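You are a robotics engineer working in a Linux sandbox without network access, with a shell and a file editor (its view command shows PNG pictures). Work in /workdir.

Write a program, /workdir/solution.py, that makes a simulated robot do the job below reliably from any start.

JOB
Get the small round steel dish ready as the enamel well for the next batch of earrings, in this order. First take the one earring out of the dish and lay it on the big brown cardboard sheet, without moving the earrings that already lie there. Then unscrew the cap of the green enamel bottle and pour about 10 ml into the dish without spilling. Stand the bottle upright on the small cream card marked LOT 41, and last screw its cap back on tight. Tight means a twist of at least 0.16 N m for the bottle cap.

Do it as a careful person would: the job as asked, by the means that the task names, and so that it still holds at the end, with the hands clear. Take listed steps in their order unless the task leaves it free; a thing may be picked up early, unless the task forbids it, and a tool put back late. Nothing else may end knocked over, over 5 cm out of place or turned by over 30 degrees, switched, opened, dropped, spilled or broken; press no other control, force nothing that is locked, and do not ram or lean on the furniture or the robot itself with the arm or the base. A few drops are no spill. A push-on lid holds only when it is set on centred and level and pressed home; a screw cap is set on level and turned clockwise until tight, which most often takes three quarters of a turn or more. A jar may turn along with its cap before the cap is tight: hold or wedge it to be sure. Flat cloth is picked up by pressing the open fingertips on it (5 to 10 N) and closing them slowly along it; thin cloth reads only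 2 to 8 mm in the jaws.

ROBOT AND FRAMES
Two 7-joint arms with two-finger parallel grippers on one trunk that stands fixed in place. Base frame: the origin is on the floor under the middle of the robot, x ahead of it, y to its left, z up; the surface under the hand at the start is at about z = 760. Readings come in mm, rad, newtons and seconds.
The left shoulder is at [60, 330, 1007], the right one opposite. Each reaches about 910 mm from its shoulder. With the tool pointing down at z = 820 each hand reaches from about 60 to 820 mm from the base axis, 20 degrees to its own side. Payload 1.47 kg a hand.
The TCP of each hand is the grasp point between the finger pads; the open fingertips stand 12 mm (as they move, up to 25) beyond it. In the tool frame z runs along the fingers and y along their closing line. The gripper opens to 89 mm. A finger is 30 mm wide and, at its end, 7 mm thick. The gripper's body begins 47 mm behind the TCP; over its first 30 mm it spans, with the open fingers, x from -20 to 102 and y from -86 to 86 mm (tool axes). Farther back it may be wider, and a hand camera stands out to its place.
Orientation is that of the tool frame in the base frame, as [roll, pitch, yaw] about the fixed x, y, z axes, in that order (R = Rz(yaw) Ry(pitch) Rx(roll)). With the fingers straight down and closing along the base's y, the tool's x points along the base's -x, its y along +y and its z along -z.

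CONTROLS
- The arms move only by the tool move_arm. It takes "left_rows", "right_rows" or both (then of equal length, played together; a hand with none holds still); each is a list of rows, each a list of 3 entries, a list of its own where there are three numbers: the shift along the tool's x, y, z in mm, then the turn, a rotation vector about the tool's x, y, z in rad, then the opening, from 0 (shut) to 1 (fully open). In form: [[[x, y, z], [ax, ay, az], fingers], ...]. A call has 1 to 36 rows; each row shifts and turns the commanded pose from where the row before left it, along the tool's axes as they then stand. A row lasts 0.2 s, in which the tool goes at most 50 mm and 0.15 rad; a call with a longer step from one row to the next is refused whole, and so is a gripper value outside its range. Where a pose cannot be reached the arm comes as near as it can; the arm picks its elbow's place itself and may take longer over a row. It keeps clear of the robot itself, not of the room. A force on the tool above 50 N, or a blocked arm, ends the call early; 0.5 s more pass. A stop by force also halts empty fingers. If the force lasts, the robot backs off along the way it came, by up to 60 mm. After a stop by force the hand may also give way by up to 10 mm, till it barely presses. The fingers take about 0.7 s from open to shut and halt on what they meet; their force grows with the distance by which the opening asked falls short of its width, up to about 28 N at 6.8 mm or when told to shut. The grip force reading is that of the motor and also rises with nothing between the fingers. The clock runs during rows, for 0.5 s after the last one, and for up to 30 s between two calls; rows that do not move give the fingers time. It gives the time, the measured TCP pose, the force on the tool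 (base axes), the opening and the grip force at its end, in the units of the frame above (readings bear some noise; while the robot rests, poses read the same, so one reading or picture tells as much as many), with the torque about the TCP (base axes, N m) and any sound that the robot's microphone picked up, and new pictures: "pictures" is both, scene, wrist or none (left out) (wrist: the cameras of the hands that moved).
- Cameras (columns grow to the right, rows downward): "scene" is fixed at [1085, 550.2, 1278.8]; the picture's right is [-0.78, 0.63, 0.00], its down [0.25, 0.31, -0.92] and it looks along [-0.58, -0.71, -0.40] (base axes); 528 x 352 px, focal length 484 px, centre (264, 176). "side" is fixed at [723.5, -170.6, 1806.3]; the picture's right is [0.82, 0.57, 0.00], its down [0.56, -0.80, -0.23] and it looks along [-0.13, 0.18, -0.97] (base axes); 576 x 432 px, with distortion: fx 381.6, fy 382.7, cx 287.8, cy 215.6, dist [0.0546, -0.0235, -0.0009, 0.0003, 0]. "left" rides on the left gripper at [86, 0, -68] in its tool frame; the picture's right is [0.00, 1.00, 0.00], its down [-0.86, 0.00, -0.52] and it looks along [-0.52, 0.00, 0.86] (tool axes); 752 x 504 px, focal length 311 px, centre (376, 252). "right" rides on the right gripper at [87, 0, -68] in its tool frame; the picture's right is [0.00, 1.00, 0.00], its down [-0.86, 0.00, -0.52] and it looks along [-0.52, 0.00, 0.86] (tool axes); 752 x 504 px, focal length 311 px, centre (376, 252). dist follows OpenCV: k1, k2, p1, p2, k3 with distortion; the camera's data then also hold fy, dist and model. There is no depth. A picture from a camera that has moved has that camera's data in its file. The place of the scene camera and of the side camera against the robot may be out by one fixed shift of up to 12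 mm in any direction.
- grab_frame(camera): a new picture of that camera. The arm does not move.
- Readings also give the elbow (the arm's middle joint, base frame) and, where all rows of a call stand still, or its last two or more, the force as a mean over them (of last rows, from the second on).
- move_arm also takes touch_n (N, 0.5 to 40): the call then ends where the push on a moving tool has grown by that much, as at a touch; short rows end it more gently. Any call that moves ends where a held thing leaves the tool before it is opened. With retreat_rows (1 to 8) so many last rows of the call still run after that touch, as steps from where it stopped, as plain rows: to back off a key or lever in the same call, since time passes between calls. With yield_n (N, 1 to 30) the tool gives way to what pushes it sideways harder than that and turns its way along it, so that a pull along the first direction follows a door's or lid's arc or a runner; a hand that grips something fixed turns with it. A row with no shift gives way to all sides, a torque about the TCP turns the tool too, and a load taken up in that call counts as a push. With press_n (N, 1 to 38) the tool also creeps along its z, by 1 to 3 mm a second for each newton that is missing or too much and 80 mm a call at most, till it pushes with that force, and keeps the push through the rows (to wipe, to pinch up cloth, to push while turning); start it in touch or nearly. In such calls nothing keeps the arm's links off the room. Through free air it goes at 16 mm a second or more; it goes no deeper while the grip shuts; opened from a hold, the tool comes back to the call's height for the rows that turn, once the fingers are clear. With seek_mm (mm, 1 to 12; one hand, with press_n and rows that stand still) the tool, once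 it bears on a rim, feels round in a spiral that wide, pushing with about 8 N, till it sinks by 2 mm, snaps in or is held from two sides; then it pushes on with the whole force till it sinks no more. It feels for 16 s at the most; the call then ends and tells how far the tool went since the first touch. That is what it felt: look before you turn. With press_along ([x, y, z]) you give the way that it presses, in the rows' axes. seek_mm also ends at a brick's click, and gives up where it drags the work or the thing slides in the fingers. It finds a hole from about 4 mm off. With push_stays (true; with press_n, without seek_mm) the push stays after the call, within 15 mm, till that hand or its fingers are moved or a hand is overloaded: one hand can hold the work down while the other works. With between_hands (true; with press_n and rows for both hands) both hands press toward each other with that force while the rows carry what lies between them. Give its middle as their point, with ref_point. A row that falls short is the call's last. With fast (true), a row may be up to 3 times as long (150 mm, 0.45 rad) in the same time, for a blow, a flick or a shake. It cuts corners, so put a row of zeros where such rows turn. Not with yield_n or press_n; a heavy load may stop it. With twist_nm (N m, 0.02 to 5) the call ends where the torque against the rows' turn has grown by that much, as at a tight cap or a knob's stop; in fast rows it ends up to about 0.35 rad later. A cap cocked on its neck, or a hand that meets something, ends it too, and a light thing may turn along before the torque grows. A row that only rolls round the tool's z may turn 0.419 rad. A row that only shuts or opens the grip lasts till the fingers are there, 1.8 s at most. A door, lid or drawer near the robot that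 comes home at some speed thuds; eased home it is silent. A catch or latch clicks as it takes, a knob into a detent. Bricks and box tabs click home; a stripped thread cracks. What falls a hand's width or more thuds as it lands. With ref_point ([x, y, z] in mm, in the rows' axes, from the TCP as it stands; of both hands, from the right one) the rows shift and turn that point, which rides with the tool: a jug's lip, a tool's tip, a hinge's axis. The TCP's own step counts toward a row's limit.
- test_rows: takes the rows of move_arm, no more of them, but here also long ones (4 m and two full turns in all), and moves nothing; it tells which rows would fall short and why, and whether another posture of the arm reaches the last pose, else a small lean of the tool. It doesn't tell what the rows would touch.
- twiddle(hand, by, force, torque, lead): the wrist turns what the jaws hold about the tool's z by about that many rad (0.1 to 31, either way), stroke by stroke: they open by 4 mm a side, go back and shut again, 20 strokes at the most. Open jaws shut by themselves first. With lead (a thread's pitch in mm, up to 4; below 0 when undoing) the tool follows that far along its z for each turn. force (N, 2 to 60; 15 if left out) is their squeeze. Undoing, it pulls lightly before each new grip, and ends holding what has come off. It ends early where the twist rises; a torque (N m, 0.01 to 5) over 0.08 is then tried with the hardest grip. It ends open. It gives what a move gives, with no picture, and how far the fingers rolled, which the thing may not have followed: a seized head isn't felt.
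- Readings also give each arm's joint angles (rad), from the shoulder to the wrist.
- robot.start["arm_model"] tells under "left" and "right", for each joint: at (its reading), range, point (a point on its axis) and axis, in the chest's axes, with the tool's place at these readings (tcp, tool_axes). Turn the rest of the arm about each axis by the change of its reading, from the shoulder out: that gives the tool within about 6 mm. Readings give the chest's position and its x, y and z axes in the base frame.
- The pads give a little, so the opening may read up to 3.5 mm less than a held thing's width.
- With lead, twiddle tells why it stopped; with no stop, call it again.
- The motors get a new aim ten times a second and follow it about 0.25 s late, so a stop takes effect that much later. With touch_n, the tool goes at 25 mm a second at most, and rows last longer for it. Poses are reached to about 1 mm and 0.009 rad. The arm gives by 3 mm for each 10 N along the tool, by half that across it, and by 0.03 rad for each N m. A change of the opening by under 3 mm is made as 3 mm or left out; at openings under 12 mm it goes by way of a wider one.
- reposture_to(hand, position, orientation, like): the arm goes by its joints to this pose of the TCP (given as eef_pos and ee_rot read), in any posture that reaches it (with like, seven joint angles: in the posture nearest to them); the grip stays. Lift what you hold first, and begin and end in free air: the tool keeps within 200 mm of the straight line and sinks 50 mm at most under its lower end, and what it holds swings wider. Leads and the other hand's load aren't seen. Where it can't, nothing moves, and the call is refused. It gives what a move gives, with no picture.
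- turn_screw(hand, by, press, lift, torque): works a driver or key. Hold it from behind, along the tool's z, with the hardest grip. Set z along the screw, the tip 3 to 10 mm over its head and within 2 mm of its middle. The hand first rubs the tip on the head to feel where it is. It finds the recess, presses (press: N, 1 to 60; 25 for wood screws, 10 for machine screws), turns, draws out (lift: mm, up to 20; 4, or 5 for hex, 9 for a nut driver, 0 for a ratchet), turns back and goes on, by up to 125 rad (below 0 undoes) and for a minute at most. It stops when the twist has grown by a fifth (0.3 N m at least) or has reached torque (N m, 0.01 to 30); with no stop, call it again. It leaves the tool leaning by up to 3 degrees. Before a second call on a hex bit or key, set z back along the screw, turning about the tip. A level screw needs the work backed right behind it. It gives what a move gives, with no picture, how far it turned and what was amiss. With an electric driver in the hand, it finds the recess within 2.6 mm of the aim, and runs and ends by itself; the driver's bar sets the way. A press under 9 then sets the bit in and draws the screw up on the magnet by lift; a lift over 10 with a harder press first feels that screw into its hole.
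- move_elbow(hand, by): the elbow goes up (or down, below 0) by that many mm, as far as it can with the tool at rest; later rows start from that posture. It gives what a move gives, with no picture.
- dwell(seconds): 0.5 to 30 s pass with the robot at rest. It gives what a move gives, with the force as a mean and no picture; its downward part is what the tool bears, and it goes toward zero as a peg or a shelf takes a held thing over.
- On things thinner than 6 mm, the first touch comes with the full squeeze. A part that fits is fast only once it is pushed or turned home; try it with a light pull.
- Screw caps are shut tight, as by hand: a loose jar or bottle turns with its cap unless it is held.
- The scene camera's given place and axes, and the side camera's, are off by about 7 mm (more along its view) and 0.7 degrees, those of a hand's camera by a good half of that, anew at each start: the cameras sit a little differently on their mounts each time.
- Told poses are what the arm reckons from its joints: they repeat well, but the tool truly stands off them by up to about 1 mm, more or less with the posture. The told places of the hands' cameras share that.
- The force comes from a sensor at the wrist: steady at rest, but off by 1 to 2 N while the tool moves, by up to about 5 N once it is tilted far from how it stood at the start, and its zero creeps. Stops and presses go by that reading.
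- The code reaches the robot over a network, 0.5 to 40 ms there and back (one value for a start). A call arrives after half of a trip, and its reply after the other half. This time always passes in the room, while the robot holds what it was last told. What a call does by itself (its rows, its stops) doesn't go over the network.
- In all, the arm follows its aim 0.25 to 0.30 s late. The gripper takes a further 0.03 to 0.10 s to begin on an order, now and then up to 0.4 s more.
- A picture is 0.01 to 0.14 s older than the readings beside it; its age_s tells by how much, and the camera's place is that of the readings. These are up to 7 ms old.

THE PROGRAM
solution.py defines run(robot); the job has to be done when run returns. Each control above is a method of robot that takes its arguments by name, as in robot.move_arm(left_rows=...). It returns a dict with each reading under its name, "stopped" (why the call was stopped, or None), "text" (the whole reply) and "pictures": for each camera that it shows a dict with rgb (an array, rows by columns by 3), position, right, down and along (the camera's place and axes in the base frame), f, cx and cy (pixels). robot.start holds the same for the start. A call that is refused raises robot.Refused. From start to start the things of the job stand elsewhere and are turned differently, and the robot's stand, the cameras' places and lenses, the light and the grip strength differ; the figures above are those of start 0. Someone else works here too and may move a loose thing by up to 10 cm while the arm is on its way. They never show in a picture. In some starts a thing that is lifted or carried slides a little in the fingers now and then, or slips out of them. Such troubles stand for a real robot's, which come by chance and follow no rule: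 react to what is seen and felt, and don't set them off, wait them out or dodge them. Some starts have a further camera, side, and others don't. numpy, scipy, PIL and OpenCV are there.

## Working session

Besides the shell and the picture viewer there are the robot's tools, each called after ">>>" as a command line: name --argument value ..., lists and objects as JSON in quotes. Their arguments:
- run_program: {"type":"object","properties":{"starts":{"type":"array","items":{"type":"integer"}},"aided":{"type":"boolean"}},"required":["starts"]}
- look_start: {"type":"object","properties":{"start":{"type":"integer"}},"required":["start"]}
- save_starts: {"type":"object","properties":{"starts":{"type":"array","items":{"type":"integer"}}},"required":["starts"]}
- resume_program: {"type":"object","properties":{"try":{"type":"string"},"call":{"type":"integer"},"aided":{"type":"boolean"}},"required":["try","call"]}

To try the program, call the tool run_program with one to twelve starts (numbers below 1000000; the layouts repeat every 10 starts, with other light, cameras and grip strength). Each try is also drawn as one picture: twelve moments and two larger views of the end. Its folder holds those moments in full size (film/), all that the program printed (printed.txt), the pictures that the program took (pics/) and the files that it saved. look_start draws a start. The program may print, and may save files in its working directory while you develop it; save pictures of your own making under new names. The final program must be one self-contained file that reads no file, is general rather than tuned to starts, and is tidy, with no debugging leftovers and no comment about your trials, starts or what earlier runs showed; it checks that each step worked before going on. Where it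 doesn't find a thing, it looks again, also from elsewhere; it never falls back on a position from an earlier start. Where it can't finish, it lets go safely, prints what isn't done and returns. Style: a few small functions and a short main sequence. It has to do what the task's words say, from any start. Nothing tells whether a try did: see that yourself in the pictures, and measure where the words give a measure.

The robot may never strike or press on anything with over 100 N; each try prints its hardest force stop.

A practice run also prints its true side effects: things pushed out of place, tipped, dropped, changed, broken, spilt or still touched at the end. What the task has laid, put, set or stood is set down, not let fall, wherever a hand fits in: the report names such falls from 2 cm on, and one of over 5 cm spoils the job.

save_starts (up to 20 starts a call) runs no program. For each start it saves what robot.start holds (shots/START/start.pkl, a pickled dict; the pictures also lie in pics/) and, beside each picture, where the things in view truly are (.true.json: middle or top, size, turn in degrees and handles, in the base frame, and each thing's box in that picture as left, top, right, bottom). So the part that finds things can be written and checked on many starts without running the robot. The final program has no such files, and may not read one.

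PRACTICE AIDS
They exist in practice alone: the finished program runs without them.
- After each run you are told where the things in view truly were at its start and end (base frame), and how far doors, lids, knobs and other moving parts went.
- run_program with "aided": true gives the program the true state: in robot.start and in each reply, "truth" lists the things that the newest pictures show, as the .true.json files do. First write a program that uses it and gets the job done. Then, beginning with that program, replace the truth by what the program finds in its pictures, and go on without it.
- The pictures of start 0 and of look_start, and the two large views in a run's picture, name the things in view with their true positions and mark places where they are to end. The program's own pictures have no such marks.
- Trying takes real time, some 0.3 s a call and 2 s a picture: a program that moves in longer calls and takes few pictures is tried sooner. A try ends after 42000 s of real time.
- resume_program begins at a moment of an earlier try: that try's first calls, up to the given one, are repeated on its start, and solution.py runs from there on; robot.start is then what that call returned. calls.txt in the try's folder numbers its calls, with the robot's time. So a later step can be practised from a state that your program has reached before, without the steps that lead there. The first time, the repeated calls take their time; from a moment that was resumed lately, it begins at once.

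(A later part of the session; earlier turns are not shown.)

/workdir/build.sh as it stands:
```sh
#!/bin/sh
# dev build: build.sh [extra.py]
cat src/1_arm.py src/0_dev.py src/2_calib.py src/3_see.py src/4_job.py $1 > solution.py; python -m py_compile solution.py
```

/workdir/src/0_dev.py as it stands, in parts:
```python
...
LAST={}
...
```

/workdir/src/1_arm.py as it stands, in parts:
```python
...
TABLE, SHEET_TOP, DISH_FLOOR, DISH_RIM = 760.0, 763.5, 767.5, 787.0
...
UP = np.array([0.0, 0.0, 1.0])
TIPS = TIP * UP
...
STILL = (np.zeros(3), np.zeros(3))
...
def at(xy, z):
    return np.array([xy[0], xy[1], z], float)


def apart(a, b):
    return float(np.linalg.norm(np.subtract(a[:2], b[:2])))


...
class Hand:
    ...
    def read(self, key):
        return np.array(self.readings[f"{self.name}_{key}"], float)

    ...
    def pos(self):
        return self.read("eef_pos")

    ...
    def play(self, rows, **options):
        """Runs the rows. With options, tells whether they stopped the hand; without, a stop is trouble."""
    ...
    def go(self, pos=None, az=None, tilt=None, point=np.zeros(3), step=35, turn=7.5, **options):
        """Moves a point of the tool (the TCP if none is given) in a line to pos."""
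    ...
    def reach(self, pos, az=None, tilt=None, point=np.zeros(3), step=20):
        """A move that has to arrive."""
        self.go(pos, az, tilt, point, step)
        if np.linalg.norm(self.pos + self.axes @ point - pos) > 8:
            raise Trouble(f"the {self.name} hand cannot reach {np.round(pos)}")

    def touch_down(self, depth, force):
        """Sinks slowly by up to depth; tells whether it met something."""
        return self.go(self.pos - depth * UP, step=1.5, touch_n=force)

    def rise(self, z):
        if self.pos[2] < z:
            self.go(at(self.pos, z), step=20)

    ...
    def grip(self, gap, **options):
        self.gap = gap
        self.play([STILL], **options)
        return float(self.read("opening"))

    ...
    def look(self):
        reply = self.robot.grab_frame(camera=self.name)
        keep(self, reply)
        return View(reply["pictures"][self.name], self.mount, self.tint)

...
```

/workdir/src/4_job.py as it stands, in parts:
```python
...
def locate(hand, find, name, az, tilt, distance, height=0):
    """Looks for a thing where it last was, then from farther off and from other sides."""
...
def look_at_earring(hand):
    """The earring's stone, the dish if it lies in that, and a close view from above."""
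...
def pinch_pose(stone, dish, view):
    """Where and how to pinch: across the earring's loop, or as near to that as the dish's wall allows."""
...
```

```bash
cd /workdir; cat src/2_calib.py src/3_see.py
```

```text
def bench_pattern(view, points):
    """The bench's fine pattern as seen from above, and where neither the fingers nor the sheet hide it."""
    colours = view.sample(points)
    u, v = np.moveaxis(view.pixels(points), -1, 0)
    sheet = blur(is_cardboard(colours).astype(np.float32), 15) > 0.8
    clear = (u > 5) & (u < view.rgb.shape[1] - 5) & (v > 5) & (v < 270) & ~sheet
    return (blur(colours, 1.2) - blur(colours, 7)).mean(2), clear


def peak_offset(three):
    return (three[0] - three[2]) / (2 * (three[0] - 2 * three[1] + three[2]) - 1e-9)


def matching_pixels(first, second, centre, reach, size=20):
    """Pairs of pixels at which two views show the same spot of the bench, which they place less than reach apart."""
    points = grid(centre, 260, 1.0)
    (a, clear_a), (b, clear_b) = bench_pattern(first, points), bench_pattern(second, points)
    pairs, wide = [], size + reach
    for row in range(wide, len(points) - wide, 20):
        for col in range(wide, len(points) - wide, 20):
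            patch = np.s_[row - size:row + size + 1, col - size:col + size + 1]
            if not (clear_a[patch].all() and clear_b[patch].all()):
                continue
            around = b[row - wide:row + wide + 1, col - wide:col + wide + 1]
            score = cv2.matchTemplate(around, a[patch], cv2.TM_CCOEFF_NORMED)
            y, x = np.unravel_index(score.argmax(), score.shape)
            if score[y, x] > 0.7 and 0 < min(x, y) and max(x, y) < 2 * reach:
                shift = [x - reach + peak_offset(score[y, x - 1:x + 2]), y - reach + peak_offset(score[y - 1:y + 2, x]), 0]
                pairs.append((first.pixels(points[row, col]), second.pixels(points[row, col] + shift)))
    return np.reshape(pairs, (-1, 2, 2))


def fit_mount(pictures, tint, centre):
    """The shift (mm) and turn (mrad) of a camera on its mount that make its pictures of the bench agree."""
    spread = np.r_[3, 3, 5, 5, 5, 5, np.tile([0.6, 0.6, 0.6, 1.5, 1.5, 1.5], len(pictures))]
    errors = np.zeros(len(spread))  # the mount's, then the arm's own at each picture

    def views(errors):
        return [View(picture, errors[:6] + own, tint) for picture, own in zip(pictures, errors[6:].reshape(-1, 6))]

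    def misfit(errors, pairs):
        seen = views(errors)
        gaps = [seen[j].pixels(seen[i].points(p[:, 0], TABLE)) - p[:, 1] for (i, j), p in pairs.items()]
        return np.r_[np.concatenate(gaps).ravel(), 1.5 * errors / spread]

    for reach in (18, 3, 2):
        seen = views(errors)
        pairs = {(i, j): matching_pixels(seen[i], seen[j], centre, reach) for i in range(len(seen)) for j in range(i)}
        errors = least_squares(misfit, errors, loss="soft_l1", f_scale=0.5, args=(pairs,)).x
    note('calib',np.round(errors[:6],1),[len(p) for p in pairs.values()])
    return errors[:6]


def bench_tint(pictures):
    """The colour in which a camera shows the grey bench."""
    colours = np.concatenate([picture["rgb"][:270:4, ::4].reshape(-1, 3) for picture in pictures]) + 1.0
    return np.median(colours / colours.mean(1, keepdims=True), axis=0)


def outlines(mask, least_area):
    """The outlines of a mask's larger patches, the largest first."""
    found, _ = cv2.findContours(mask.astype(np.uint8), cv2.RETR_EXTERNAL, cv2.CHAIN_APPROX_SIMPLE)
    return sorted((c for c in found if cv2.contourArea(c) >= least_area), key=cv2.contourArea, reverse=True)


def best_point(points, score):
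    return points[np.unravel_index(score.argmax(), score.shape)]


def find_dish(view, near, half=230, least=0.6):
    """The middle of the dish's rim: where the edges of the picture run round a circle of its size."""
    points = grid(at(near, DISH_RIM), half, 1.0)
    red, green, blue = np.moveaxis(np.log(view.sample(points) + 10), -1, 0)
    layers = (red + green + blue) / 3, 2 * (red - blue)
    edges = sum((cv2.Sobel(layer, -1, 1, 0) + 1j * cv2.Sobel(layer, -1, 0, 1)) ** 2 for layer in layers)
    edges /= abs(edges) + 0.05
    spoke = grid(np.zeros(3), 45, 1.0) @ [1, 1j, 0]
    ring = np.exp(-(abs(spoke) - DISH_RADIUS) ** 2 + 2j * np.angle(spoke))
    score = sum(cv2.filter2D(part(edges).astype(float), -1, part(ring), borderType=cv2.BORDER_CONSTANT)
                for part in (np.real, np.imag)) / abs(ring).sum()
    note('      dish',best_point(points, score),score.max().round(2))
    return best_point(points, score) if score.max() > least else None


def find_card(view, near):
    """The middle of the bright rectangle of the card's size."""
    points = grid(at(near, TABLE), 280, 1.0)
    unprinted = cv2.morphologyEx(view.sample(points).mean(2), cv2.MORPH_CLOSE, np.ones((3, 3)))
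    grey = cv2.morphologyEx(unprinted, cv2.MORPH_OPEN, np.ones((3, 3)))
    for level in range(230, 80, -10):
        for outline in outlines(grey > level, 0.5 * np.prod(CARD_SIDES)):
            middle, sides, _ = cv2.minAreaRect(outline)
            if np.abs(np.sort(sides) - CARD_SIDES).max() < 7:
                note('      card',(points[0, 0] + at(middle, 0)).round(1),np.round(sides),level)
                return points[0, 0] + at(middle, 0)
    return None


def is_cardboard(colours):
    red, green, blue = np.moveaxis(colours, -1, 0)
    return (red - blue > 0.12 * (red + blue) + 2) & (abs(2 * green - red - blue) < 0.55 * (red - blue))


def find_free_spot(view, near):
    """A place with bare cardboard all round it, close to near and in easy reach of the right hand."""
    points = grid(at(near, SHEET_TOP), 330, 1.0)
    bare = cv2.medianBlur(is_cardboard(blur(view.sample(points), 1.0)).astype(np.uint8), 7)
    room = cv2.distanceTransform(np.pad(bare, 1), cv2.DIST_L2, 5)[1:-1, 1:-1]
    way, stretch = (np.linalg.norm(points - at(place, SHEET_TOP), axis=2) for place in (near, SHOULDER * [1, -1]))
    score = np.where(room >= 36, room.clip(0, 48) - 0.2 * way - 0.2 * (stretch - 670).clip(0), -np.inf)
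    note('      spot',best_point(points, score),room.max().round())
    return best_point(points, score) if room.max() >= 36 else None


def find_stone(view, near, half=130, least=0.135):
    """The earring's green stone, the only small green speck about."""
    points = grid(near, half, 0.5)
    red, green, blue = np.moveaxis(blur(view.sample(points), 1.0), -1, 0)
    greenness = (green - np.maximum(red, blue)) / (green + 30)
    speck = greenness - cv2.morphologyEx(greenness.clip(0), cv2.MORPH_OPEN, np.ones((17, 17)))
    speck[blur((greenness > 0.1).astype(np.float32), 14) > 0.15] = 0
    note('      stone',best_point(points, speck),speck.max().round(2))
    return best_point(points, speck) if speck.max() > least else None


def earring_pose(view, stone):
    """The middle of the earring and the bearing of its straight wire, from the loop beside the stone."""
    colours = view.sample(grid(stone, 20, 0.25))
    thin = np.linalg.norm(blur(colours, 1.0) - cv2.medianBlur(colours.clip(0, 255).astype(np.uint8), 17), axis=2)
    thin = blur(np.minimum(thin, 25), 2.5)
    bend = -4 - 5.6j + 4.4j * np.exp(1j * np.linspace(0.3, 3, 12))
    loop = np.r_[np.linspace(-4, 5, 10) - 10j, 5.3 - 1j * np.linspace(3, 9, 7), bend]

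    def fit(pose):
        az, flip = pose
        wire = 80.5 + 80.5j + 4 * (flip * loop.real + 1j * loop.imag) * np.exp(1j * np.radians(az))
        return thin[wire.imag.astype(int), wire.real.astype(int)].mean()

    az, flip = max(((az, flip) for az in range(0, 360, 4) for flip in (1, -1)), key=fit)
    note('      earring',az,flip,fit((az,flip)).round(1))
    return stone - 1.2 * flip * heading(az) - 5.3 * heading(az + 90), az


def is_bottle_green(colours):
    red, green, blue = np.moveaxis(colours, -1, 0)
    return (green - red > 0.16 * green + 3) & (green - blue > 0.02 * green) & (blue - red > -0.1 * green)


def shadow(view, shape, foot, axis):
    """The part of the picture that a round thing of this shape covers."""
    circle = CIRCLE[:, :2] @ np.linalg.svd([axis])[2][1:]
    canvas = np.zeros(view.rgb.shape[:2], np.uint8)
    for part in shape:
        corners = view.pixels(np.concatenate([foot + height * axis + radius * circle for height, radius in part]))
        hull = cv2.convexHull((16 * corners.clip(-2000, 3000)).astype(np.int32))
        cv2.fillConvexPoly(canvas, hull, 1, cv2.LINE_8, 4)
    return canvas


def fit_outline(view, gain, shape, pixel, az):
    """The gain, foot and axis of the shape at its best place: standing (az None), or lying with its top near az."""
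    length, radius = np.concatenate(shape).max(0)
    height, unknowns = (length / 2, 2) if az is None else (radius, 3)

    def pose(p):
        axis = UP if az is None else heading(p[2])
        return at(p, TABLE + height) - length / 2 * axis, axis

    starts = np.r_[view.points(pixel, TABLE + height)[:2], az or 0] + [[-8, -5, 0], [8, -5, 0], [0, 9, -20], [0, 0, 25]]
    fit = minimize(lambda p: -cv2.sumElems(gain * shadow(view, shape, *pose(p)))[0], starts[0, :unknowns], method="Nelder-Mead",
                   options={"initial_simplex": starts[:unknowns + 1, :unknowns], "xatol": 0.1, "fatol": 5})
    return -fit.fun * (1.03 if az is None else 1), *pose(fit.x)


def find_green(view, near, shape=CAPPED, bearings=(None, *range(0, 360, 60))):
    """The foot and the axis of the green bottle or its cap, from the green patch that fills its outline best."""
    green = is_bottle_green(blur(view.rgb, 0.7))
    gain = blur(np.where(green, 1, -0.3).astype(np.float32), 0.8)
    best, found = 0.55, None
    for patch in outlines(green, 150)[:4]:
        pixel = patch.reshape(-1, 2).mean(0)
        if apart(view.points(pixel, TABLE + 40), near) > 400:
            continue
        _, foot, axis = max((fit_outline(view, gain, shape, pixel, az) for az in bearings), key=lambda fit: fit[0])
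        covered = shadow(view, shape, foot, axis)
        halo = cv2.dilate(covered, np.ones((21, 21))) - cv2.dilate(covered, np.ones((5, 5)))
        match = cv2.mean(green.astype(np.uint8), covered)[0] - 3 * cv2.mean(green.astype(np.uint8), halo)[0]
        note('      green',foot.round(1),axis.round(2),round(match,2))
        if match > best:
            best, found = match, (foot, axis)
    return found


def find_bottle(view, near, shape=CAPPED):
    """The foot of the standing green bottle."""
    found = find_green(view, near, shape, [None])
    return found and found[0]


def find_cap(view, near):
    """The loose cap and the way its top faces: down if it shows its dark hollow, and taken as away if it is on its side."""
    found = find_green(view, near, CAP)
    if found is None or view.pixels(found[0])[1] < 40:  # at the picture's edge it could be the bottle's foot
        return None
    foot, axis = found
    if axis is not UP:
        return foot + 7 * axis, axis * np.sign(-axis @ view.axes[:, 1])
    hollow, rim = (np.median(view.sample(foot + 14 * UP + radius * CIRCLE[None])[..., 1]) for radius in (4, 12))
    note('      hollow',hollow,rim)
    return foot, UP if hollow > 0.8 * rim else -UP


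def find_sag(view, foot, axis):
    """How far the held bottle has slid along its axis from where it was taken."""
    gain = np.where(is_bottle_green(blur(view.rgb, 0.7)), 1, -1)
    return max(range(-2, 30), key=lambda sag: (gain * shadow(view, UNCAPPED, foot - sag * axis, axis)).sum())


def enamel_in(view, dish, bottle):
    """The millilitres in the dish, from the disc that fits the puddle best. Glints and the bottle may hide a part."""
    points = grid(at(dish, DISH_FLOOR + 3), 38, 0.5)
    _, green, blue = np.moveaxis(blur(view.sample(points), 1.0), -1, 0)
    hidden = view.sample(points, cv2.dilate(bottle, np.ones((25, 25)))) > 0
    purity = np.where(hidden, 0, (green - blue) / (green + 8))
    vivid = purity > max(0.68 * np.percentile(purity, 95), 0.5)
    puddle = cv2.morphologyEx(vivid.astype(np.uint8), cv2.MORPH_OPEN, np.ones((9, 9))) > 0
    if puddle.sum() < 200:
        return 0.0
    gain = np.where(puddle, 1, np.where(hidden | vivid | (green > 1.1 * np.median(green[puddle])), -0.15, -1))

    def misfit(disc):
        return -(gain * (disc[2] + 0.5 - np.linalg.norm(points[..., :2] - disc[:2], axis=2)).clip(0, 1)).sum()

    start = np.r_[points[puddle].mean(0)[:2], np.sqrt(puddle.sum() / np.pi) / 2]
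    radius = minimize(misfit, start, method="Nelder-Mead",
                      options={"initial_simplex": start + 3 * np.eye(4, 3), "xatol": 0.05, "fatol": 1}).x[2]
    note('      puddle r',radius.round(1))
    depth = 3.2 + 0.05 * radius
    return np.pi * radius ** 2 * depth / 1000
```

```bash
cd /workdir; cat > e28.py <<'EOF'


def tr(name):
    c=[x for x in LAST['truth'] or [] if x['name']==name];return c[0] if c else None
def out(*a):
    with open('res.txt','a') as f: print(*a,file=f)
O=dict(twist_nm=5)
VAR={'A':(15,11.5,8,4.5),'B':(12.5,9,5.5),'C':(5.5,),'D':(15,11.5,8,4.5,0)}
def trials(left,h):
    rng=np.random.default_rng(int(abs(h.mount[0])*1e6))
    h.where["dish"] = dish = locate(h, find_dish, "dish", 45, 15, 220)
    h.where["earring"] = at(dish, DISH_FLOOR + 2.5);h.gap=24
    order=list(rng.permutation(list(VAR)))*3
    for n,v in enumerate(order):
        stone,dish,view=look_at_earring(h);e0=tr('green earring');d0=tr('steel dish')
        if dish is None or e0['centre'][2]>776: out('END',e0);return
        spot,az=pinch_pose(stone,dish,view)
        h.rise(835);h.reach(at(spot,825),(az+80)%180-80,0)
        h.go(spot + TIPS + 6 * UP, step=5, touch_n=2.5);h.touch_down(14,1.5)
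        h.play([STILL]*3,press_n=4);z0=h.pos[2];seq=[]
        for g in VAR[v]:
            h.gap=g;h.play([STILL],press_n=4);s=h.readings['stopped'] or ''
            seq.append(f"{g}>{h.read('opening')}/{h.pos[2]-z0:.1f}/{h.read('finger_force'):.0f}"+('!SPIKE' if 'force on the tool' in s else '!left' if s else ''))
        h.go(at(h.pos,810),step=10,**O);o1=h.read('opening');f1=h.read('finger_force')
        h.look();e=tr('green earring');d=tr('steel dish')
        rel=None if e is None else ((np.array(e['centre'])-h.tips)@h.axes).round(0).tolist()
        held=e is None or e['centre'][2]>776
        out(v,n,'HELD' if held else 'MISS',f"tilt0 {e0['tilt']} off {apart(e0['centre'],d0['centre']):.0f} |",*seq,f"| open {o1} f {f1} rel {rel} tilt {e and e['tilt']} drift {d and round(apart(d['centre'],d0['centre']))}")
        if held:
            dish=at(d['centre'],DISH_RIM) if d else dish
            h.go(at(dish+np.r_[rng.uniform(-5,5,2),0],DISH_FLOOR+12),rng.uniform(-60,80),0,TIPS,step=10,**O);h.touch_down(20,1);h.go(h.pos+2*UP)
        h.grip(24,**O)
        h.where['earring']=at(dish,770)
STEPS=(STEPS[0],('t',trials))
EOF
./build.sh e28.py
```

```text
(no output)
```

>>> run_program --starts '[110,111,113,115,118,105]' --aided true

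```text
start 110: the program ran to its end; ended at 313 s after 274 calls; force stops 0; side effects: none; picture: runs/049_start110/film.png
truly, at the start (base frame, mm): green earring middle [590.0, -61.0, 769.0], turned 90.0 degrees; cardboard sheet middle [758.0, -184.0, 762.0], turned 90.0 degrees; green enamel bottle middle [639.0, 145.0, 806.0], turned -72.0 degrees; steel dish middle [590.0, -60.0, 774.0], turned 90.0 degrees; lot card middle [480.0, 20.0, 760.0], turned 90.0 degrees; bottle cap middle [515.0, 330.0, 852.0], turned 90.0 degrees; bottle cap middle [570.0, 275.0, 852.0], turned 90.0 degrees; black enamel bottle middle [515.0, 330.0, 808.0], turned 90.0 degrees; bottle cap middle [575.0, 385.0, 852.0], turned 90.0 degrees; bottle cap middle [510.0, 450.0, 864.0], turned -90.0 degrees; yellow enamel bottle middle [570.0, 275.0, 808.0], turned 90.0 degrees; bottle cap middle [639.0, 145.0, 848.0], turned -72.0 degrees; white enamel bottle middle [575.0, 385.0, 808.0], turned 90.0 degrees; hardener bottle middle [510.0, 450.0, 814.0], turned -90.0 degrees; spray button middle [685.0, 86.0, 861.0], slid to -0.0 (shut 0.0, open 5.0); thinner spray bottle middle [685.0, 86.0, 805.0], turned 30.0 degrees
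truly, at the end (base frame, mm): green earring middle [585.0, -65.0, 769.0], turned 114.0 degrees; cardboard sheet middle [758.0, -184.0, 762.0], turned 90.0 degrees; green enamel bottle middle [639.0, 145.0, 806.0], turned -72.0 degrees; steel dish middle [592.0, -53.0, 774.0], turned 91.0 degrees; lot card middle [480.0, 20.0, 760.0], turned 90.0 degrees; red earring middle [713.0, -25.0, 772.0], turned -55.0 degrees; red earring middle [712.0, -34.0, 768.0], turned -22.0 degrees; red earring middle [712.0, -23.0, 762.0], turned 94.0 degrees; red earring middle [717.0, -12.0, 765.0], turned 136.0 degrees; red earring middle [726.0, -39.0, 771.0], turned 82.0 degrees; red earring middle [726.0, -18.0, 770.0], turned -125.0 degrees; red earring middle [726.0, -34.0, 769.0], turned 25.0 degrees; red earring middle [723.0, -12.0, 770.0], turned 30.0 degrees; red earring middle [732.0, -25.0, 765.0], turned -86.0 degrees; red earring middle [740.0, -32.0, 766.0], turned -63.0 degrees; red earring middle [738.0, -28.0, 767.0], turned -10.0 degrees
truly, parts that move: spray button slides from 0 (shut) to 5 (open) mm: -0 at the start, -0 to -0 on the way, -0 at the end
Done.

start 111: the program ran to its end; ended at 298 s after 262 calls; force stops 1, the hardest at 50 N; side effects: none; picture: runs/049_start111/film.png
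truly, at the start (base frame, mm): green earring middle [640.0, -60.0, 769.0], turned 90.0 degrees; cardboard sheet middle [808.0, -183.0, 762.0], turned 90.0 degrees; green enamel bottle middle [718.0, 210.0, 806.0], turned 7.0 degrees; steel dish middle [640.0, -60.0, 774.0], turned 90.0 degrees; lot card middle [532.0, 69.0, 760.0], turned -114.0 degrees; bottle cap middle [565.0, 330.0, 852.0], turned 90.0 degrees; bottle cap middle [620.0, 275.0, 852.0], turned 90.0 degrees; black enamel bottle middle [565.0, 330.0, 808.0], turned 90.0 degrees; bottle cap middle [560.0, 450.0, 864.0], turned -90.0 degrees; yellow enamel bottle middle [620.0, 275.0, 808.0], turned 90.0 degrees; bottle cap middle [625.0, 385.0, 852.0], turned 90.0 degrees; hardener bottle middle [560.0, 450.0, 814.0], turned -90.0 degrees; white enamel bottle middle [625.0, 385.0, 808.0], turned 90.0 degrees; bottle cap middle [718.0, 210.0, 848.0], turned 7.0 degrees; spray button middle [735.0, 87.0, 861.0], slid to -0.0 (shut 0.0, open 5.0); wooden stirrer middle [565.0, 547.0, 828.0], turned 90.0 degrees
truly, at the end (base frame, mm): green earring middle [590.0, -46.0, 774.0], turned -46.0 degrees; cardboard sheet middle [808.0, -183.0, 762.0], turned 90.0 degrees; green enamel bottle middle [718.0, 210.0, 806.0], turned 7.0 degrees; steel dish middle [597.0, -58.0, 774.0], turned 88.0 degrees; lot card middle [532.0, 69.0, 760.0], turned -114.0 degrees; red earring middle [763.0, -34.0, 762.0], turned -101.0 degrees; red earring middle [763.0, -24.0, 772.0], turned -55.0 degrees; red earring middle [762.0, -33.0, 768.0], turned -22.0 degrees; red earring middle [762.0, -23.0, 762.0], turned 94.0 degrees; red earring middle [767.0, -12.0, 765.0], turned 136.0 degrees; red earring middle [772.0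, -35.0, 766.0], turned -49.0 degrees; red earring middle [776.0, -38.0, 771.0], turned 82.0 degrees; red earring middle [776.0, -17.0, 770.0], turned -125.0 degrees; red earring middle [776.0, -34.0, 769.0], turned 25.0 degrees; red earring middle [773.0, -12.0, 770.0], turned 30.0 degrees; red earring middle [782.0, -24.0, 765.0], turned -86.0 degrees
truly, parts that move: spray button slides from 0 (shut) to 5 (open) mm: -0 at the start, -0 to -0 on the way, -0 at the end
Done.

start 113: the program ran to its end; ended at 293 s after 268 calls; force stops 0; side effects: none; picture: runs/049_start113/film.png
truly, at the start (base frame, mm): green earring middle [640.0, -110.0, 769.0], turned 90.0 degrees; cardboard sheet middle [808.0, -233.0, 762.0], turned 90.0 degrees; green enamel bottle middle [875.0, 190.0, 806.0], turned -125.0 degrees; steel dish middle [640.0, -110.0, 774.0], turned 90.0 degrees; lot card middle [530.0, -30.0, 760.0], turned 90.0 degrees; bottle cap middle [565.0, 280.0, 852.0], turned 90.0 degrees; bottle cap middle [620.0, 225.0, 852.0], turned 90.0 degrees; black enamel bottle middle [565.0, 280.0, 808.0], turned 90.0 degrees; bottle cap middle [560.0, 400.0, 864.0], turned -90.0 degrees; yellow enamel bottle middle [620.0, 225.0, 808.0], turned 90.0 degrees; bottle cap middle [625.0, 335.0, 852.0], turned 90.0 degrees; white enamel bottle middle [625.0, 335.0, 808.0], turned 90.0 degrees; hardener bottle middle [560.0, 400.0, 814.0], turned -90.0 degrees; spray button middle [735.0, 37.0, 861.0], slid to -0.0 (shut 0.0, open 5.0); wooden stirrer middle [565.0, 497.0, 828.0], turned 90.0 degrees; mixing cup middle [735.0, 270.0, 786.0], turned 90.0 degrees
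truly, at the end (base frame, mm): green earring middle [634.0, -126.0, 769.0], turned 49.0 degrees; cardboard sheet middle [808.0, -233.0, 762.0], turned 90.0 degrees; green enamel bottle middle [875.0, 190.0, 806.0], turned -125.0 degrees; steel dish middle [650.0, -129.0, 774.0], turned 88.0 degrees; lot card middle [530.0, -30.0, 760.0], turned 90.0 degrees; red earring middle [763.0, -84.0, 762.0], turned -101.0 degrees; red earring middle [762.0, -83.0, 768.0], turned -22.0 degrees; red earring middle [763.0, -74.0, 772.0], turned -55.0 degrees; red earring middle [765.0, -75.0, 769.0], turned -87.0 degrees; red earring middle [762.0, -73.0, 762.0], turned 94.0 degrees; red earring middle [766.0, -76.0, 764.0], turned -7.0 degrees; red earring middle [772.0, -85.0, 766.0], turned -49.0 degrees; red earring middle [776.0, -88.0, 771.0], turned 82.0 degrees; red earring middle [767.0, -62.0, 765.0], turned 136.0 degrees; red earring middle [776.0, -84.0, 769.0], turned 25.0 degrees; red earring middle [776.0, -67.0, 770.0], turned -125.0 degrees
truly, parts that move: spray button slides from 0 (shut) to 5 (open) mm: -0 at the start, -0 to -0 on the way, -0 at the end
Done.

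start 115: the program ran to its end; ended at 340 s after 280 calls; force stops 0; side effects: earring stock green is still touched; picture: runs/049_start115/film.png
truly, at the start (base frame, mm): green earring middle [590.0, -111.0, 769.0], turned 90.0 degrees; cardboard sheet middle [758.0, -234.0, 762.0], turned 90.0 degrees; green enamel bottle middle [887.0, 88.0, 806.0], turned 13.0 degrees; steel dish middle [590.0, -110.0, 774.0], turned 90.0 degrees; lot card middle [471.0, 8.0, 760.0], turned -178.0 degrees; bottle cap middle [515.0, 280.0, 852.0], turned 90.0 degrees; bottle cap middle [570.0, 225.0, 852.0], turned 90.0 degrees; black enamel bottle middle [515.0, 280.0, 808.0], turned 90.0 degrees; bottle cap middle [575.0, 335.0, 852.0], turned 90.0 degrees; bottle cap middle [510.0, 400.0, 864.0], turned -90.0 degrees; yellow enamel bottle middle [570.0, 225.0, 808.0], turned 90.0 degrees; white enamel bottle middle [575.0, 335.0, 808.0], turned 90.0 degrees; hardener bottle middle [510.0, 400.0, 814.0], turned -90.0 degrees; spray button middle [685.0, 36.0, 861.0], slid to -0.0 (shut 0.0, open 5.0); mixing cup middle [685.0, 270.0, 786.0], turned 90.0 degrees; wooden stirrer middle [515.0, 497.0, 828.0], turned 90.0 degrees
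truly, at the end (base frame, mm): green earring middle [624.0, -85.0, 775.0], turned 37.0 degrees; cardboard sheet middle [758.0, -234.0, 762.0], turned 90.0 degrees; green enamel bottle middle [887.0, 88.0, 806.0], turned 13.0 degrees; steel dish middle [620.0, -73.0, 774.0], turned 88.0 degrees; lot card middle [471.0, 8.0, 760.0], turned -178.0 degrees; red earring middle [713.0, -75.0, 772.0], turned -55.0 degrees; red earring middle [712.0, -73.0, 762.0], turned 94.0 degrees; red earring middle [715.0, -76.0, 769.0], turned -87.0 degrees; red earring middle [712.0, -84.0, 768.0], turned -22.0 degrees; red earring middle [717.0, -62.0, 765.0], turned 136.0 degrees; red earring middle [713.0, -85.0, 762.0], turned -101.0 degrees; red earring middle [716.0, -77.0, 764.0], turned -7.0 degrees; red earring middle [726.0, -68.0, 770.0], turned -125.0 degrees; red earring middle [726.0, -89.0, 771.0], turned 82.0 degrees; red earring middle [722.0, -85.0, 766.0], turned -50.0 degrees; red earring middle [723.0, -62.0, 762.0], turned -64.0 degrees
truly, parts that move: spray button slides from 0 (shut) to 5 (open) mm: -0 at the start, -0 to -0 on the way, -0 at the end
Done.

start 118: the program ran to its end; ended at 306 s after 262 calls; force stops 0; side effects: none; picture: runs/049_start118/film.png
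truly, at the start (base frame, mm): green earring middle [590.0, -60.0, 769.0], turned 90.0 degrees; cardboard sheet middle [758.0, -183.0, 762.0], turned 90.0 degrees; green enamel bottle middle [587.0, 220.0, 806.0], turned 35.0 degrees; steel dish middle [590.0, -60.0, 774.0], turned 90.0 degrees; lot card middle [480.0, 20.0, 760.0], turned 90.0 degrees; bottle cap middle [515.0, 330.0, 852.0], turned 90.0 degrees; bottle cap middle [570.0, 275.0, 852.0], turned 90.0 degrees; bottle cap middle [587.0, 220.0, 848.0], turned 35.0 degrees; black enamel bottle middle [515.0, 330.0, 808.0], turned 90.0 degrees; bottle cap middle [510.0, 450.0, 864.0], turned -90.0 degrees; bottle cap middle [575.0, 385.0, 852.0], turned 90.0 degrees; yellow enamel bottle middle [570.0, 275.0, 808.0], turned 90.0 degrees; white enamel bottle middle [575.0, 385.0, 808.0], turned 90.0 degrees; hardener bottle middle [510.0, 450.0, 814.0], turned -90.0 degrees; spray button middle [685.0, 87.0, 861.0], slid to -0.0 (shut 0.0, open 5.0); red earring middle [713.0, -24.0, 772.0], turned -55.0 degrees
truly, at the end (base frame, mm): green earring middle [614.0, -36.0, 769.0], turned -45.0 degrees; cardboard sheet middle [758.0, -183.0, 762.0], turned 90.0 degrees; green enamel bottle middle [587.0, 220.0, 806.0], turned 35.0 degrees; steel dish middle [615.0, -48.0, 774.0], turned 95.0 degrees; lot card middle [480.0, 20.0, 760.0], turned 90.0 degrees; red earring middle [713.0, -24.0, 772.0], turned -55.0 degrees; red earring middle [712.0, -33.0, 768.0], turned -22.0 degrees; red earring middle [713.0, -34.0, 762.0], turned -101.0 degrees; red earring middle [715.0, -25.0, 769.0], turned -87.0 degrees; red earring middle [712.0, -23.0, 762.0], turned 94.0 degrees; red earring middle [717.0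, -12.0, 765.0], turned 136.0 degrees; red earring middle [716.0, -26.0, 764.0], turned -7.0 degrees; red earring middle [726.0, -38.0, 771.0], turned 82.0 degrees; red earring middle [722.0, -35.0, 766.0], turned -49.0 degrees; red earring middle [726.0, -17.0, 770.0], turned -125.0 degrees; red earring middle [726.0, -34.0, 769.0], turned 25.0 degrees
truly, parts that move: spray button slides from 0 (shut) to 5 (open) mm: -0 at the start, -0 to -0 on the way, -0 at the end
Done.

start 105: the program ran to its end; ended at 311 s after 265 calls; force stops 1, the hardest at 50 N; side effects: none; picture: runs/049_start105/film.png
truly, at the start (base frame, mm): green earring middle [590.0, -110.0, 769.0], turned 90.0 degrees; cardboard sheet middle [758.0, -233.0, 762.0], turned 90.0 degrees; green enamel bottle middle [887.0, 88.0, 806.0], turned 13.0 degrees; steel dish middle [590.0, -110.0, 774.0], turned 90.0 degrees; lot card middle [471.0, 8.0, 760.0], turned -178.0 degrees; bottle cap middle [570.0, 225.0, 852.0], turned 90.0 degrees; bottle cap middle [515.0, 280.0, 852.0], turned 90.0 degrees; yellow enamel bottle middle [570.0, 225.0, 808.0], turned 90.0 degrees; black enamel bottle middle [515.0, 280.0, 808.0], turned 90.0 degrees; bottle cap middle [575.0, 335.0, 852.0], turned 90.0 degrees; bottle cap middle [510.0, 400.0, 864.0], turned -90.0 degrees; spray button middle [685.0, 37.0, 861.0], slid to -0.0 (shut 0.0, open 5.0); white enamel bottle middle [575.0, 335.0, 808.0], turned 90.0 degrees; hardener bottle middle [510.0, 400.0, 814.0], turned -90.0 degrees; thinner spray bottle middle [685.0, 37.0, 805.0], turned 30.0 degrees; bottle cap middle [742.0, 75.0, 837.0], turned 90.0 degrees
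truly, at the end (base frame, mm): green earring middle [633.0, -106.0, 774.0], turned -43.0 degrees; cardboard sheet middle [764.0, -233.0, 762.0], turned 86.0 degrees; green enamel bottle middle [887.0, 88.0, 806.0], turned 13.0 degrees; steel dish middle [639.0, -103.0, 774.0], turned 89.0 degrees; lot card middle [471.0, 8.0, 760.0], turned -178.0 degrees; red earring middle [713.0, -74.0, 772.0], turned -55.0 degrees; red earring middle [713.0, -84.0, 762.0], turned -101.0 degrees; red earring middle [712.0, -83.0, 768.0], turned -22.0 degrees; red earring middle [715.0, -75.0, 769.0], turned -87.0 degrees; red earring middle [712.0, -73.0, 762.0], turned 94.0 degrees; red earring middle [716.0, -76.0, 764.0], turned -7.0 degrees; red earring middle [722.0, -85.0, 766.0], turned -49.0 degrees; red earring middle [726.0, -88.0, 771.0], turned 82.0 degrees; red earring middle [717.0, -62.0, 765.0], turned 136.0 degrees; red earring middle [726.0, -67.0, 770.0], turned -125.0 degrees; red earring middle [726.0, -84.0, 769.0], turned 25.0 degrees
truly, parts that move: spray button slides from 0 (shut) to 5 (open) mm: -0 at the start, -0 to -0 on the way, -0 at the end
Done.
```

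```bash
cd /workdir; for d in runs/049_*; do echo == $d; cat $d/res.txt; done
```

```text
== runs/049_start105
D 0 HELD tilt0 14 off 0 | 15>14.0/0.2/0 11.5>11.2/0.7/0 8>8.4/1.4/5 4.5>5.3/3.5/27 0>5.3/3.6/26 | open 5.3 f 26.5 rel [-3.0, 4.0, 0.0] tilt 34 drift 5
B 1 MISS tilt0 14 off 9 | 12.5>12.9/0.0/1 9>8.1/1.7/0!left 5.5>5.9/2.1/0!SPIKE | open 5.9 f 0.2 rel [-6.0, 17.0, 17.0] tilt 15 drift 4
A 2 MISS tilt0 15 off 24 | 15>15.1/0.1/1 11.5>12.3/0.1/0 8>6.7/-0.1/0 4.5>0.0/-0.9/22 | open 3.9 f 0.0 rel [22.0, 0.0, 13.0] tilt 15 drift 10
C 3 MISS tilt0 15 off 24 | 5.5>4.8/-0.4/0!left | open 4.8 f 0.0 rel [20.0, 2.0, 16.0] tilt 15 drift 10
D 4 MISS tilt0 15 off 23 | 15>14.8/-0.1/1 11.5>14.3/0.0/18 8>14.3/0.0/18 4.5>14.3/0.0/18 0>14.3/0.0/17 | open 0.0 f 22.6 rel [17.0, -3.0, 13.0] tilt 14 drift 4
B 5 HELD tilt0 14 off 23 | 12.5>14.0/0.0/16 9>13.7/0.0/17 5.5>13.7/0.0/17 | open 13.7 f 27.8 rel [17.0, -1.0, -2.0] tilt 15 drift 9
A 6 HELD tilt0 1 off 22 | 15>15.1/0.1/1 11.5>14.3/0.4/16 8>8.7/2.9/0!left 4.5>6.7/2.6/24 | open 6.7 f 23.5 rel [14.0, 2.0, 0.0] tilt 14 drift 9
C 7 MISS tilt0 14 off 14 | 5.5>6.4/1.0/1 | open 6.4 f 0.0 rel [2.0, 6.0, 14.0] tilt 14 drift 3
D 8 HELD tilt0 14 off 18 | 15>15.7/0.2/0 11.5>12.3/0.2/2 8>7.6/2.3/15 4.5>7.6/2.4/25 0>7.6/2.3/25 | open 5.6 f 21.9 rel [7.0, 4.0, 0.0] tilt 40 drift 4
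B 9 HELD tilt0 14 off 9 | 12.5>13.7/0.0/3 9>6.4/-0.3/0 5.5>10.9/-0.1/1!left | open 5.9 f 5.5 rel [1.0, 1.0, -6.0] tilt 74 drift 4
A 10 HELD tilt0 14 off 6 | 15>14.3/0.0/0 11.5>11.2/1.7/0 8>8.1/1.8/0 4.5>2.8/2.9/22 | open 2.5 f 22.2 rel [-4.0, 5.0, -1.0] tilt 1 drift 0
C 11 HELD tilt0 14 off 12 | 5.5>5.9/-0.4/0 | open 5.9 f 0.5 rel [-1.0, -1.0, -7.0] tilt 105 drift 3
== runs/049_start110
A 0 HELD tilt0 14 off 1 | 15>14.7/0.3/0 11.5>11.3/0.5/0!left 8>8.1/0.3/0 4.5>6.0/0.3/27 | open 6.0 f 27.0 rel [-2.0, 1.0, -6.0] tilt 76 drift 5
D 1 HELD tilt0 14 off 2 | 15>15.2/0.3/0 11.5>8.7/1.4/4 8>7.6/2.2/1!left 4.5>5.5/3.6/19 0>5.5/3.6/18 | open 5.5 f 17.9 rel [-1.0, 3.0, -1.0] tilt 51 drift 5
C 2 HELD tilt0 14 off 7 | 5.5>6.0/3.5/16 | open 6.0 f 15.6 rel [-0.0, 2.0, -2.0] tilt 54 drift 4
B 3 HELD tilt0 14 off 3 | 12.5>9.9/0.8/3 9>9.2/1.2/2!left 5.5>3.7/2.3/8 | open 3.7 f 8.5 rel [-1.0, 5.0, 0.0] tilt 12 drift 2
A 4 HELD tilt0 14 off 7 | 15>15.2/0.1/0 11.5>9.2/0.7/1 8>9.2/0.7/1 4.5>6.0/-0.4/16 | open 6.0 f 15.3 rel [-0.0, 1.0, -7.0] tilt 77 drift 5
D 5 HELD tilt0 14 off 4 | 15>14.0/0.2/0 11.5>12.4/0.8/0 8>5.3/2.8/9 4.5>4.8/3.1/26 0>4.8/3.1/26 | open 4.4 f 25.7 rel [-2.0, 4.0, 0.0] tilt 29 drift 2
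C 6 HELD tilt0 14 off 11 | 5.5>5.5/3.0/27 | open 5.5 f 26.0 rel [-4.0, 3.0, -0.0] tilt 45 drift 3
B 7 MISS tilt0 14 off 6 | 12.5>12.4/0.1/0 9>8.7/-0.1/0 5.5>6.4/-0.2/0 | open 6.0 f 0.0 rel [-16.0, 2.0, 14.0] tilt 15 drift 2
A 8 HELD tilt0 14 off 20 | 15>15.2/0.2/0 11.5>12.0/0.7/0 8>4.4/1.6/8 4.5>3.7/1.6/25 | open 3.2 f 25.5 rel [-15.0, 5.0, -3.0] tilt 21 drift 3
D 9 HELD tilt0 14 off 18 | 15>15.2/0.0/0 11.5>9.2/0.8/3 8>3.9/1.3/5!left 4.5>3.7/1.0/14 0>3.2/1.0/25 | open 3.2 f 24.9 rel [-14.0, 6.0, -3.0] tilt 21 drift 7
C 10 HELD tilt0 13 off 21 | 5.5>6.0/-0.2/1 | open 6.0 f 0.6 rel [-14.0, 2.0, -7.0] tilt 73 drift 7
B 11 MISS tilt0 14 off 11 | 12.5>12.4/0.5/0 9>9.2/1.9/0!left 5.5>0.0/5.0/0 | open 6.0 f 0.1 rel [-3.0, 8.0, 12.0] tilt 14 drift 2
== runs/049_start111
A 0 HELD tilt0 14 off 0 | 15>14.7/0.1/0 11.5>11.5/1.1/0 8>8.4/1.5/2 4.5>2.8/2.9/14 | open 2.8 f 13.8 rel [-2.0, 5.0, 2.0] tilt 0 drift 12
B 1 MISS tilt0 14 off 11 | 12.5>12.2/0.8/0!SPIKE 9>8.8/1.6/0 5.5>5.6/2.1/1 | open 5.6 f 0.1 rel [-1.0, 6.0, 13.0] tilt 14 drift 2
D 2 MISS tilt0 14 off 17 | 15>14.7/0.1/1 11.5>11.5/2.0/0!left 8>7.7/1.9/1 4.5>3.8/3.7/0!left 0>0.0/2.6/23 | open 0.0 f 23.3 rel [-13.0, -14.0, 14.0] tilt 28 drift 4
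C 3 HELD tilt0 28 off 23 | 5.5>5.9/-0.2/1 | open 5.9 f 1.8 rel [-13.0, -0.0, -19.0] tilt 81 drift 18
A 4 MISS tilt0 14 off 21 | 15>14.7/0.2/0 11.5>9.4/0.8/2 8>7.7/1.6/0!left 4.5>4.5/1.5/0 | open 4.5 f 0.0 rel [-16.0, 7.0, 13.0] tilt 25 drift 7
B 5 MISS tilt0 25 off 24 | 12.5>12.2/-0.2/0 9>8.8/-0.3/0 5.5>5.6/-0.2/0 | open 5.9 f 0.0 rel [-22.0, 5.0, 13.0] tilt 14 drift 14
D 6 HELD tilt0 14 off 22 | 15>14.0/-0.1/0 11.5>11.2/-0.2/0 8>8.8/-0.3/0 4.5>0.7/-0.6/23 0>0.7/-0.6/23 | open 0.7 f 22.8 rel [-19.0, -1.0, -7.0] tilt 94 drift 9
C 7 MISS tilt0 98 off 23 | 5.5>5.9/-0.4/0 | open 5.9 f 0.1 rel [-17.0, -4.0, 9.0] tilt 90 drift 13
A 8 HELD tilt0 90 off 25 | 15>14.3/0.0/0 11.5>11.2/-0.1/0 8>6.6/-0.2/0 4.5>0.7/-0.4/18 | open 0.7 f 18.8 rel [-17.0, -0.0, -7.0] tilt 90 drift 4
B 9 MISS tilt0 90 off 24 | 12.5>12.9/0.0/0 9>8.8/-0.1/0 5.5>6.3/-0.3/12 | open 5.9 f 0.0 rel [-14.0, 7.0, 9.0] tilt 35 drift 4
D 10 HELD tilt0 35 off 24 | 15>14.3/0.0/0 11.5>11.5/0.2/0 8>7.3/0.0/0 4.5>0.7/-0.6/23 0>0.7/-0.7/24 | open 0.7 f 23.4 rel [-23.0, 0.0, -8.0] tilt 90 drift 13
C 11 HELD tilt0 90 off 23 | 5.5>6.3/-0.5/2 | open 6.3 f 2.3 rel [-16.0, 0.0, -6.0] tilt 88 drift 5
== runs/049_start113
B 0 MISS tilt0 14 off 0 | 12.5>12.1/1.3/0 9>8.1/1.9/1!left 5.5>6.5/1.9/1 | open 5.9 f 0.0 rel [-0.0, 4.0, 15.0] tilt 14 drift 6
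C 1 HELD tilt0 14 off 10 | 5.5>5.6/3.6/17 | open 5.6 f 16.2 rel [-3.0, 4.0, -1.0] tilt 47 drift 2
D 2 MISS tilt0 14 off 12 | 15>15.2/-0.2/0 11.5>12.4/0.6/0 8>8.4/1.0/4 4.5>3.7/5.2/0!left 0>0.0/4.9/22 | open 0.0 f 22.6 rel [0.0, 8.0, 15.0] tilt 14 drift 6
A 3 HELD tilt0 14 off 12 | 15>14.9/0.2/0 11.5>9.3/1.2/4 8>5.6/3.0/10 4.5>5.3/3.5/27 | open 4.7 f 26.2 rel [2.0, 5.0, 0.0] tilt 35 drift 4
B 4 HELD tilt0 14 off 9 | 12.5>10.5/0.7/4 9>7.8/2.0/8 5.5>5.6/3.9/22 | open 5.6 f 23.1 rel [-1.0, 3.0, -1.0] tilt 51 drift 4
C 5 HELD tilt0 14 off 10 | 5.5>5.6/3.1/14 | open 5.6 f 13.6 rel [-0.0, 5.0, -0.0] tilt 39 drift 4
D 6 HELD tilt0 14 off 10 | 15>14.3/-0.3/0 11.5>8.4/1.6/2 8>8.4/1.6/2 4.5>5.6/3.4/27 0>5.6/3.4/27 | open 5.9 f 26.2 rel [-4.0, 3.0, -1.0] tilt 54 drift 0
A 7 MISS tilt0 14 off 8 | 15>14.3/-0.2/0 11.5>11.5/1.1/0 8>2.5/3.0/9 4.5>3.7/5.6/0!left | open 4.0 f 0.1 rel [-2.0, 8.0, 14.0] tilt 14 drift 6
B 8 HELD tilt0 14 off 8 | 12.5>12.7/0.0/1 9>6.8/1.2/5 5.5>2.5/2.9/18 | open 2.5 f 18.8 rel [-2.0, 6.0, -1.0] tilt 5 drift 2
C 9 MISS tilt0 14 off 20 | 5.5>5.9/-0.1/0 | open 5.9 f 0.1 rel [-14.0, 7.0, 13.0] tilt 7 drift 4
D 10 HELD tilt0 7 off 22 | 15>14.9/0.1/0 11.5>9.6/1.7/5 8>5.3/3.0/9 4.5>4.7/3.0/26 0>4.7/3.0/26 | open 5.3 f 26.5 rel [-15.0, 5.0, -4.0] tilt 36 drift 3
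A 11 HELD tilt0 14 off 19 | 15>15.2/0.1/0 11.5>12.4/0.1/3 8>7.8/0.9/3 4.5>2.8/1.4/15 | open 2.8 f 15.0 rel [-13.0, 6.0, -4.0] tilt 28 drift 3
== runs/049_start115
B 0 HELD tilt0 14 off 1 | 12.5>13.3/0.1/9 9>13.3/0.1/16 5.5>13.3/0.1/28 | open 13.3 f 28.1 rel [-2.0, 1.0, -4.0] tilt 16 drift 5
C 1 HELD tilt0 14 off 4 | 5.5>5.6/3.8/26 | open 5.6 f 25.5 rel [-2.0, 3.0, -1.0] tilt 50 drift 1
D 2 HELD tilt0 14 off 9 | 15>15.0/0.0/0 11.5>11.9/0.4/2 8>7.7/2.4/5 4.5>5.6/4.0/19 0>5.6/4.0/19 | open 5.6 f 19.3 rel [-3.0, 4.0, -1.0] tilt 44 drift 4
A 3 HELD tilt0 14 off 5 | 15>14.3/-0.2/0 11.5>12.9/-0.2/14 8>12.2/0.0/16 4.5>5.9/1.2/27 | open 5.9 f 26.6 rel [-1.0, 2.0, -4.0] tilt 73 drift 6
B 4 HELD tilt0 14 off 2 | 12.5>13.3/0.1/2 9>7.7/-0.1/0 5.5>5.9/0.1/7 | open 5.9 f 6.3 rel [-1.0, 2.0, -6.0] tilt 74 drift 6
C 5 HELD tilt0 14 off 3 | 5.5>5.9/3.5/19 | open 5.6 f 18.1 rel [-2.0, 3.0, -2.0] tilt 53 drift 3
D 6 HELD tilt0 14 off 8 | 15>14.0/0.0/0 11.5>13.6/-0.1/16 8>13.6/-0.1/16 4.5>13.6/-0.1/28 0>13.6/-0.1/28 | open 13.6 f 27.9 rel [-2.0, 1.0, -5.0] tilt 1 drift 1
A 7 HELD tilt0 14 off 4 | 15>15.0/-0.1/0 11.5>11.5/0.9/0 8>8.4/1.2/3 4.5>2.8/2.9/16 | open 2.8 f 15.9 rel [-1.0, 5.0, -0.0] tilt 0 drift 6
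B 8 HELD tilt0 14 off 6 | 12.5>13.3/0.1/2 9>8.0/-0.1/0 5.5>5.9/-0.2/0 | open 5.9 f 0.1 rel [4.0, 1.0, -6.0] tilt 77 drift 4
C 9 HELD tilt0 14 off 8 | 5.5>5.9/2.6/23 | open 5.9 f 21.9 rel [0.0, 2.0, -4.0] tilt 66 drift 4
D 10 HELD tilt0 14 off 1 | 15>14.3/0.0/1 11.5>11.5/0.1/0 8>5.9/-0.1/3 4.5>5.9/-0.2/27 0>5.9/-0.2/28 | open 5.9 f 26.8 rel [-2.0, 1.0, -7.0] tilt 77 drift 7
A 11 HELD tilt0 14 off 6 | 15>14.7/0.0/0 11.5>10.8/0.9/0 8>8.0/2.2/0!left 4.5>5.9/3.0/27 | open 4.5 f 14.4 rel [-3.0, 5.0, -2.0] tilt 63 drift 7
== runs/049_start118
C 0 MISS tilt0 14 off 0 | 5.5>6.0/0.0/0 | open 6.4 f 0.1 rel [1.0, -2.0, 13.0] tilt 166 drift 15
A 1 MISS tilt0 166 off 14 | 15>15.2/0.0/2 11.5>9.7/1.2/4 8>6.9/2.0/0 4.5>3.7/5.5/0!left | open 3.9 f 0.1 rel [8.0, -7.0, 15.0] tilt 166 drift 5
D 2 MISS tilt0 166 off 12 | 15>14.0/0.2/0 11.5>12.0/0.1/3 8>8.1/1.8/5 4.5>4.8/5.3/0!left 0>0.0/4.8/22 | open 0.0 f 22.4 rel [3.0, -10.0, 14.0] tilt 166 drift 8
B 3 MISS tilt0 166 off 11 | 12.5>13.1/0.1/3 9>8.1/-0.1/0 5.5>6.0/0.0/8 | open 6.0 f 0.0 rel [3.0, 0.0, 14.0] tilt 166 drift 8
C 4 HELD tilt0 166 off 10 | 5.5>6.0/3.0/12 | open 5.5 f 11.5 rel [3.0, -3.0, -2.0] tilt 127 drift 4
A 5 HELD tilt0 166 off 6 | 15>14.0/0.2/0 11.5>11.3/0.0/1 8>7.6/-0.1/0 4.5>6.0/-0.2/18 | open 6.0 f 18.2 rel [0.0, -1.0, -6.0] tilt 103 drift 1
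D 6 HELD tilt0 14 off 19 | 15>14.7/-0.1/0 11.5>11.5/0.7/0 8>8.5/0.9/2 4.5>3.7/1.4/25 0>3.7/1.4/26 | open 3.7 f 24.9 rel [-10.0, -6.0, -2.0] tilt 13 drift 4
B 7 HELD tilt0 14 off 10 | 12.5>13.1/-0.2/0 9>8.1/-0.3/0!left 5.5>6.0/-0.4/5 | open 6.0 f 5.8 rel [-2.0, -2.0, -6.0] tilt 77 drift 5
C 8 HELD tilt0 14 off 3 | 5.5>6.0/-0.2/0 | open 6.0 f 0.3 rel [2.0, -2.0, -7.0] tilt 80 drift 3
A 9 MISS tilt0 14 off 5 | 15>14.5/0.3/1 11.5>11.5/1.2/0 8>2.1/3.3/9 4.5>3.7/5.9/0!left | open 3.9 f 0.1 rel [4.0, -7.0, 14.0] tilt 14 drift 2
D 10 HELD tilt0 14 off 7 | 15>14.7/-0.2/0 11.5>8.5/1.3/5 8>7.1/2.2/2!left 4.5>5.5/3.6/21 0>5.5/3.6/21 | open 5.5 f 20.4 rel [2.0, -3.0, -1.0] tilt 47 drift 2
B 11 MISS tilt0 14 off 8 | 12.5>8.5/1.5/4 9>12.0/0.9/0!left 5.5>6.0/1.8/0 | open 6.0 f 0.0 rel [4.0, -4.0, 13.0] tilt 14 drift 1
```

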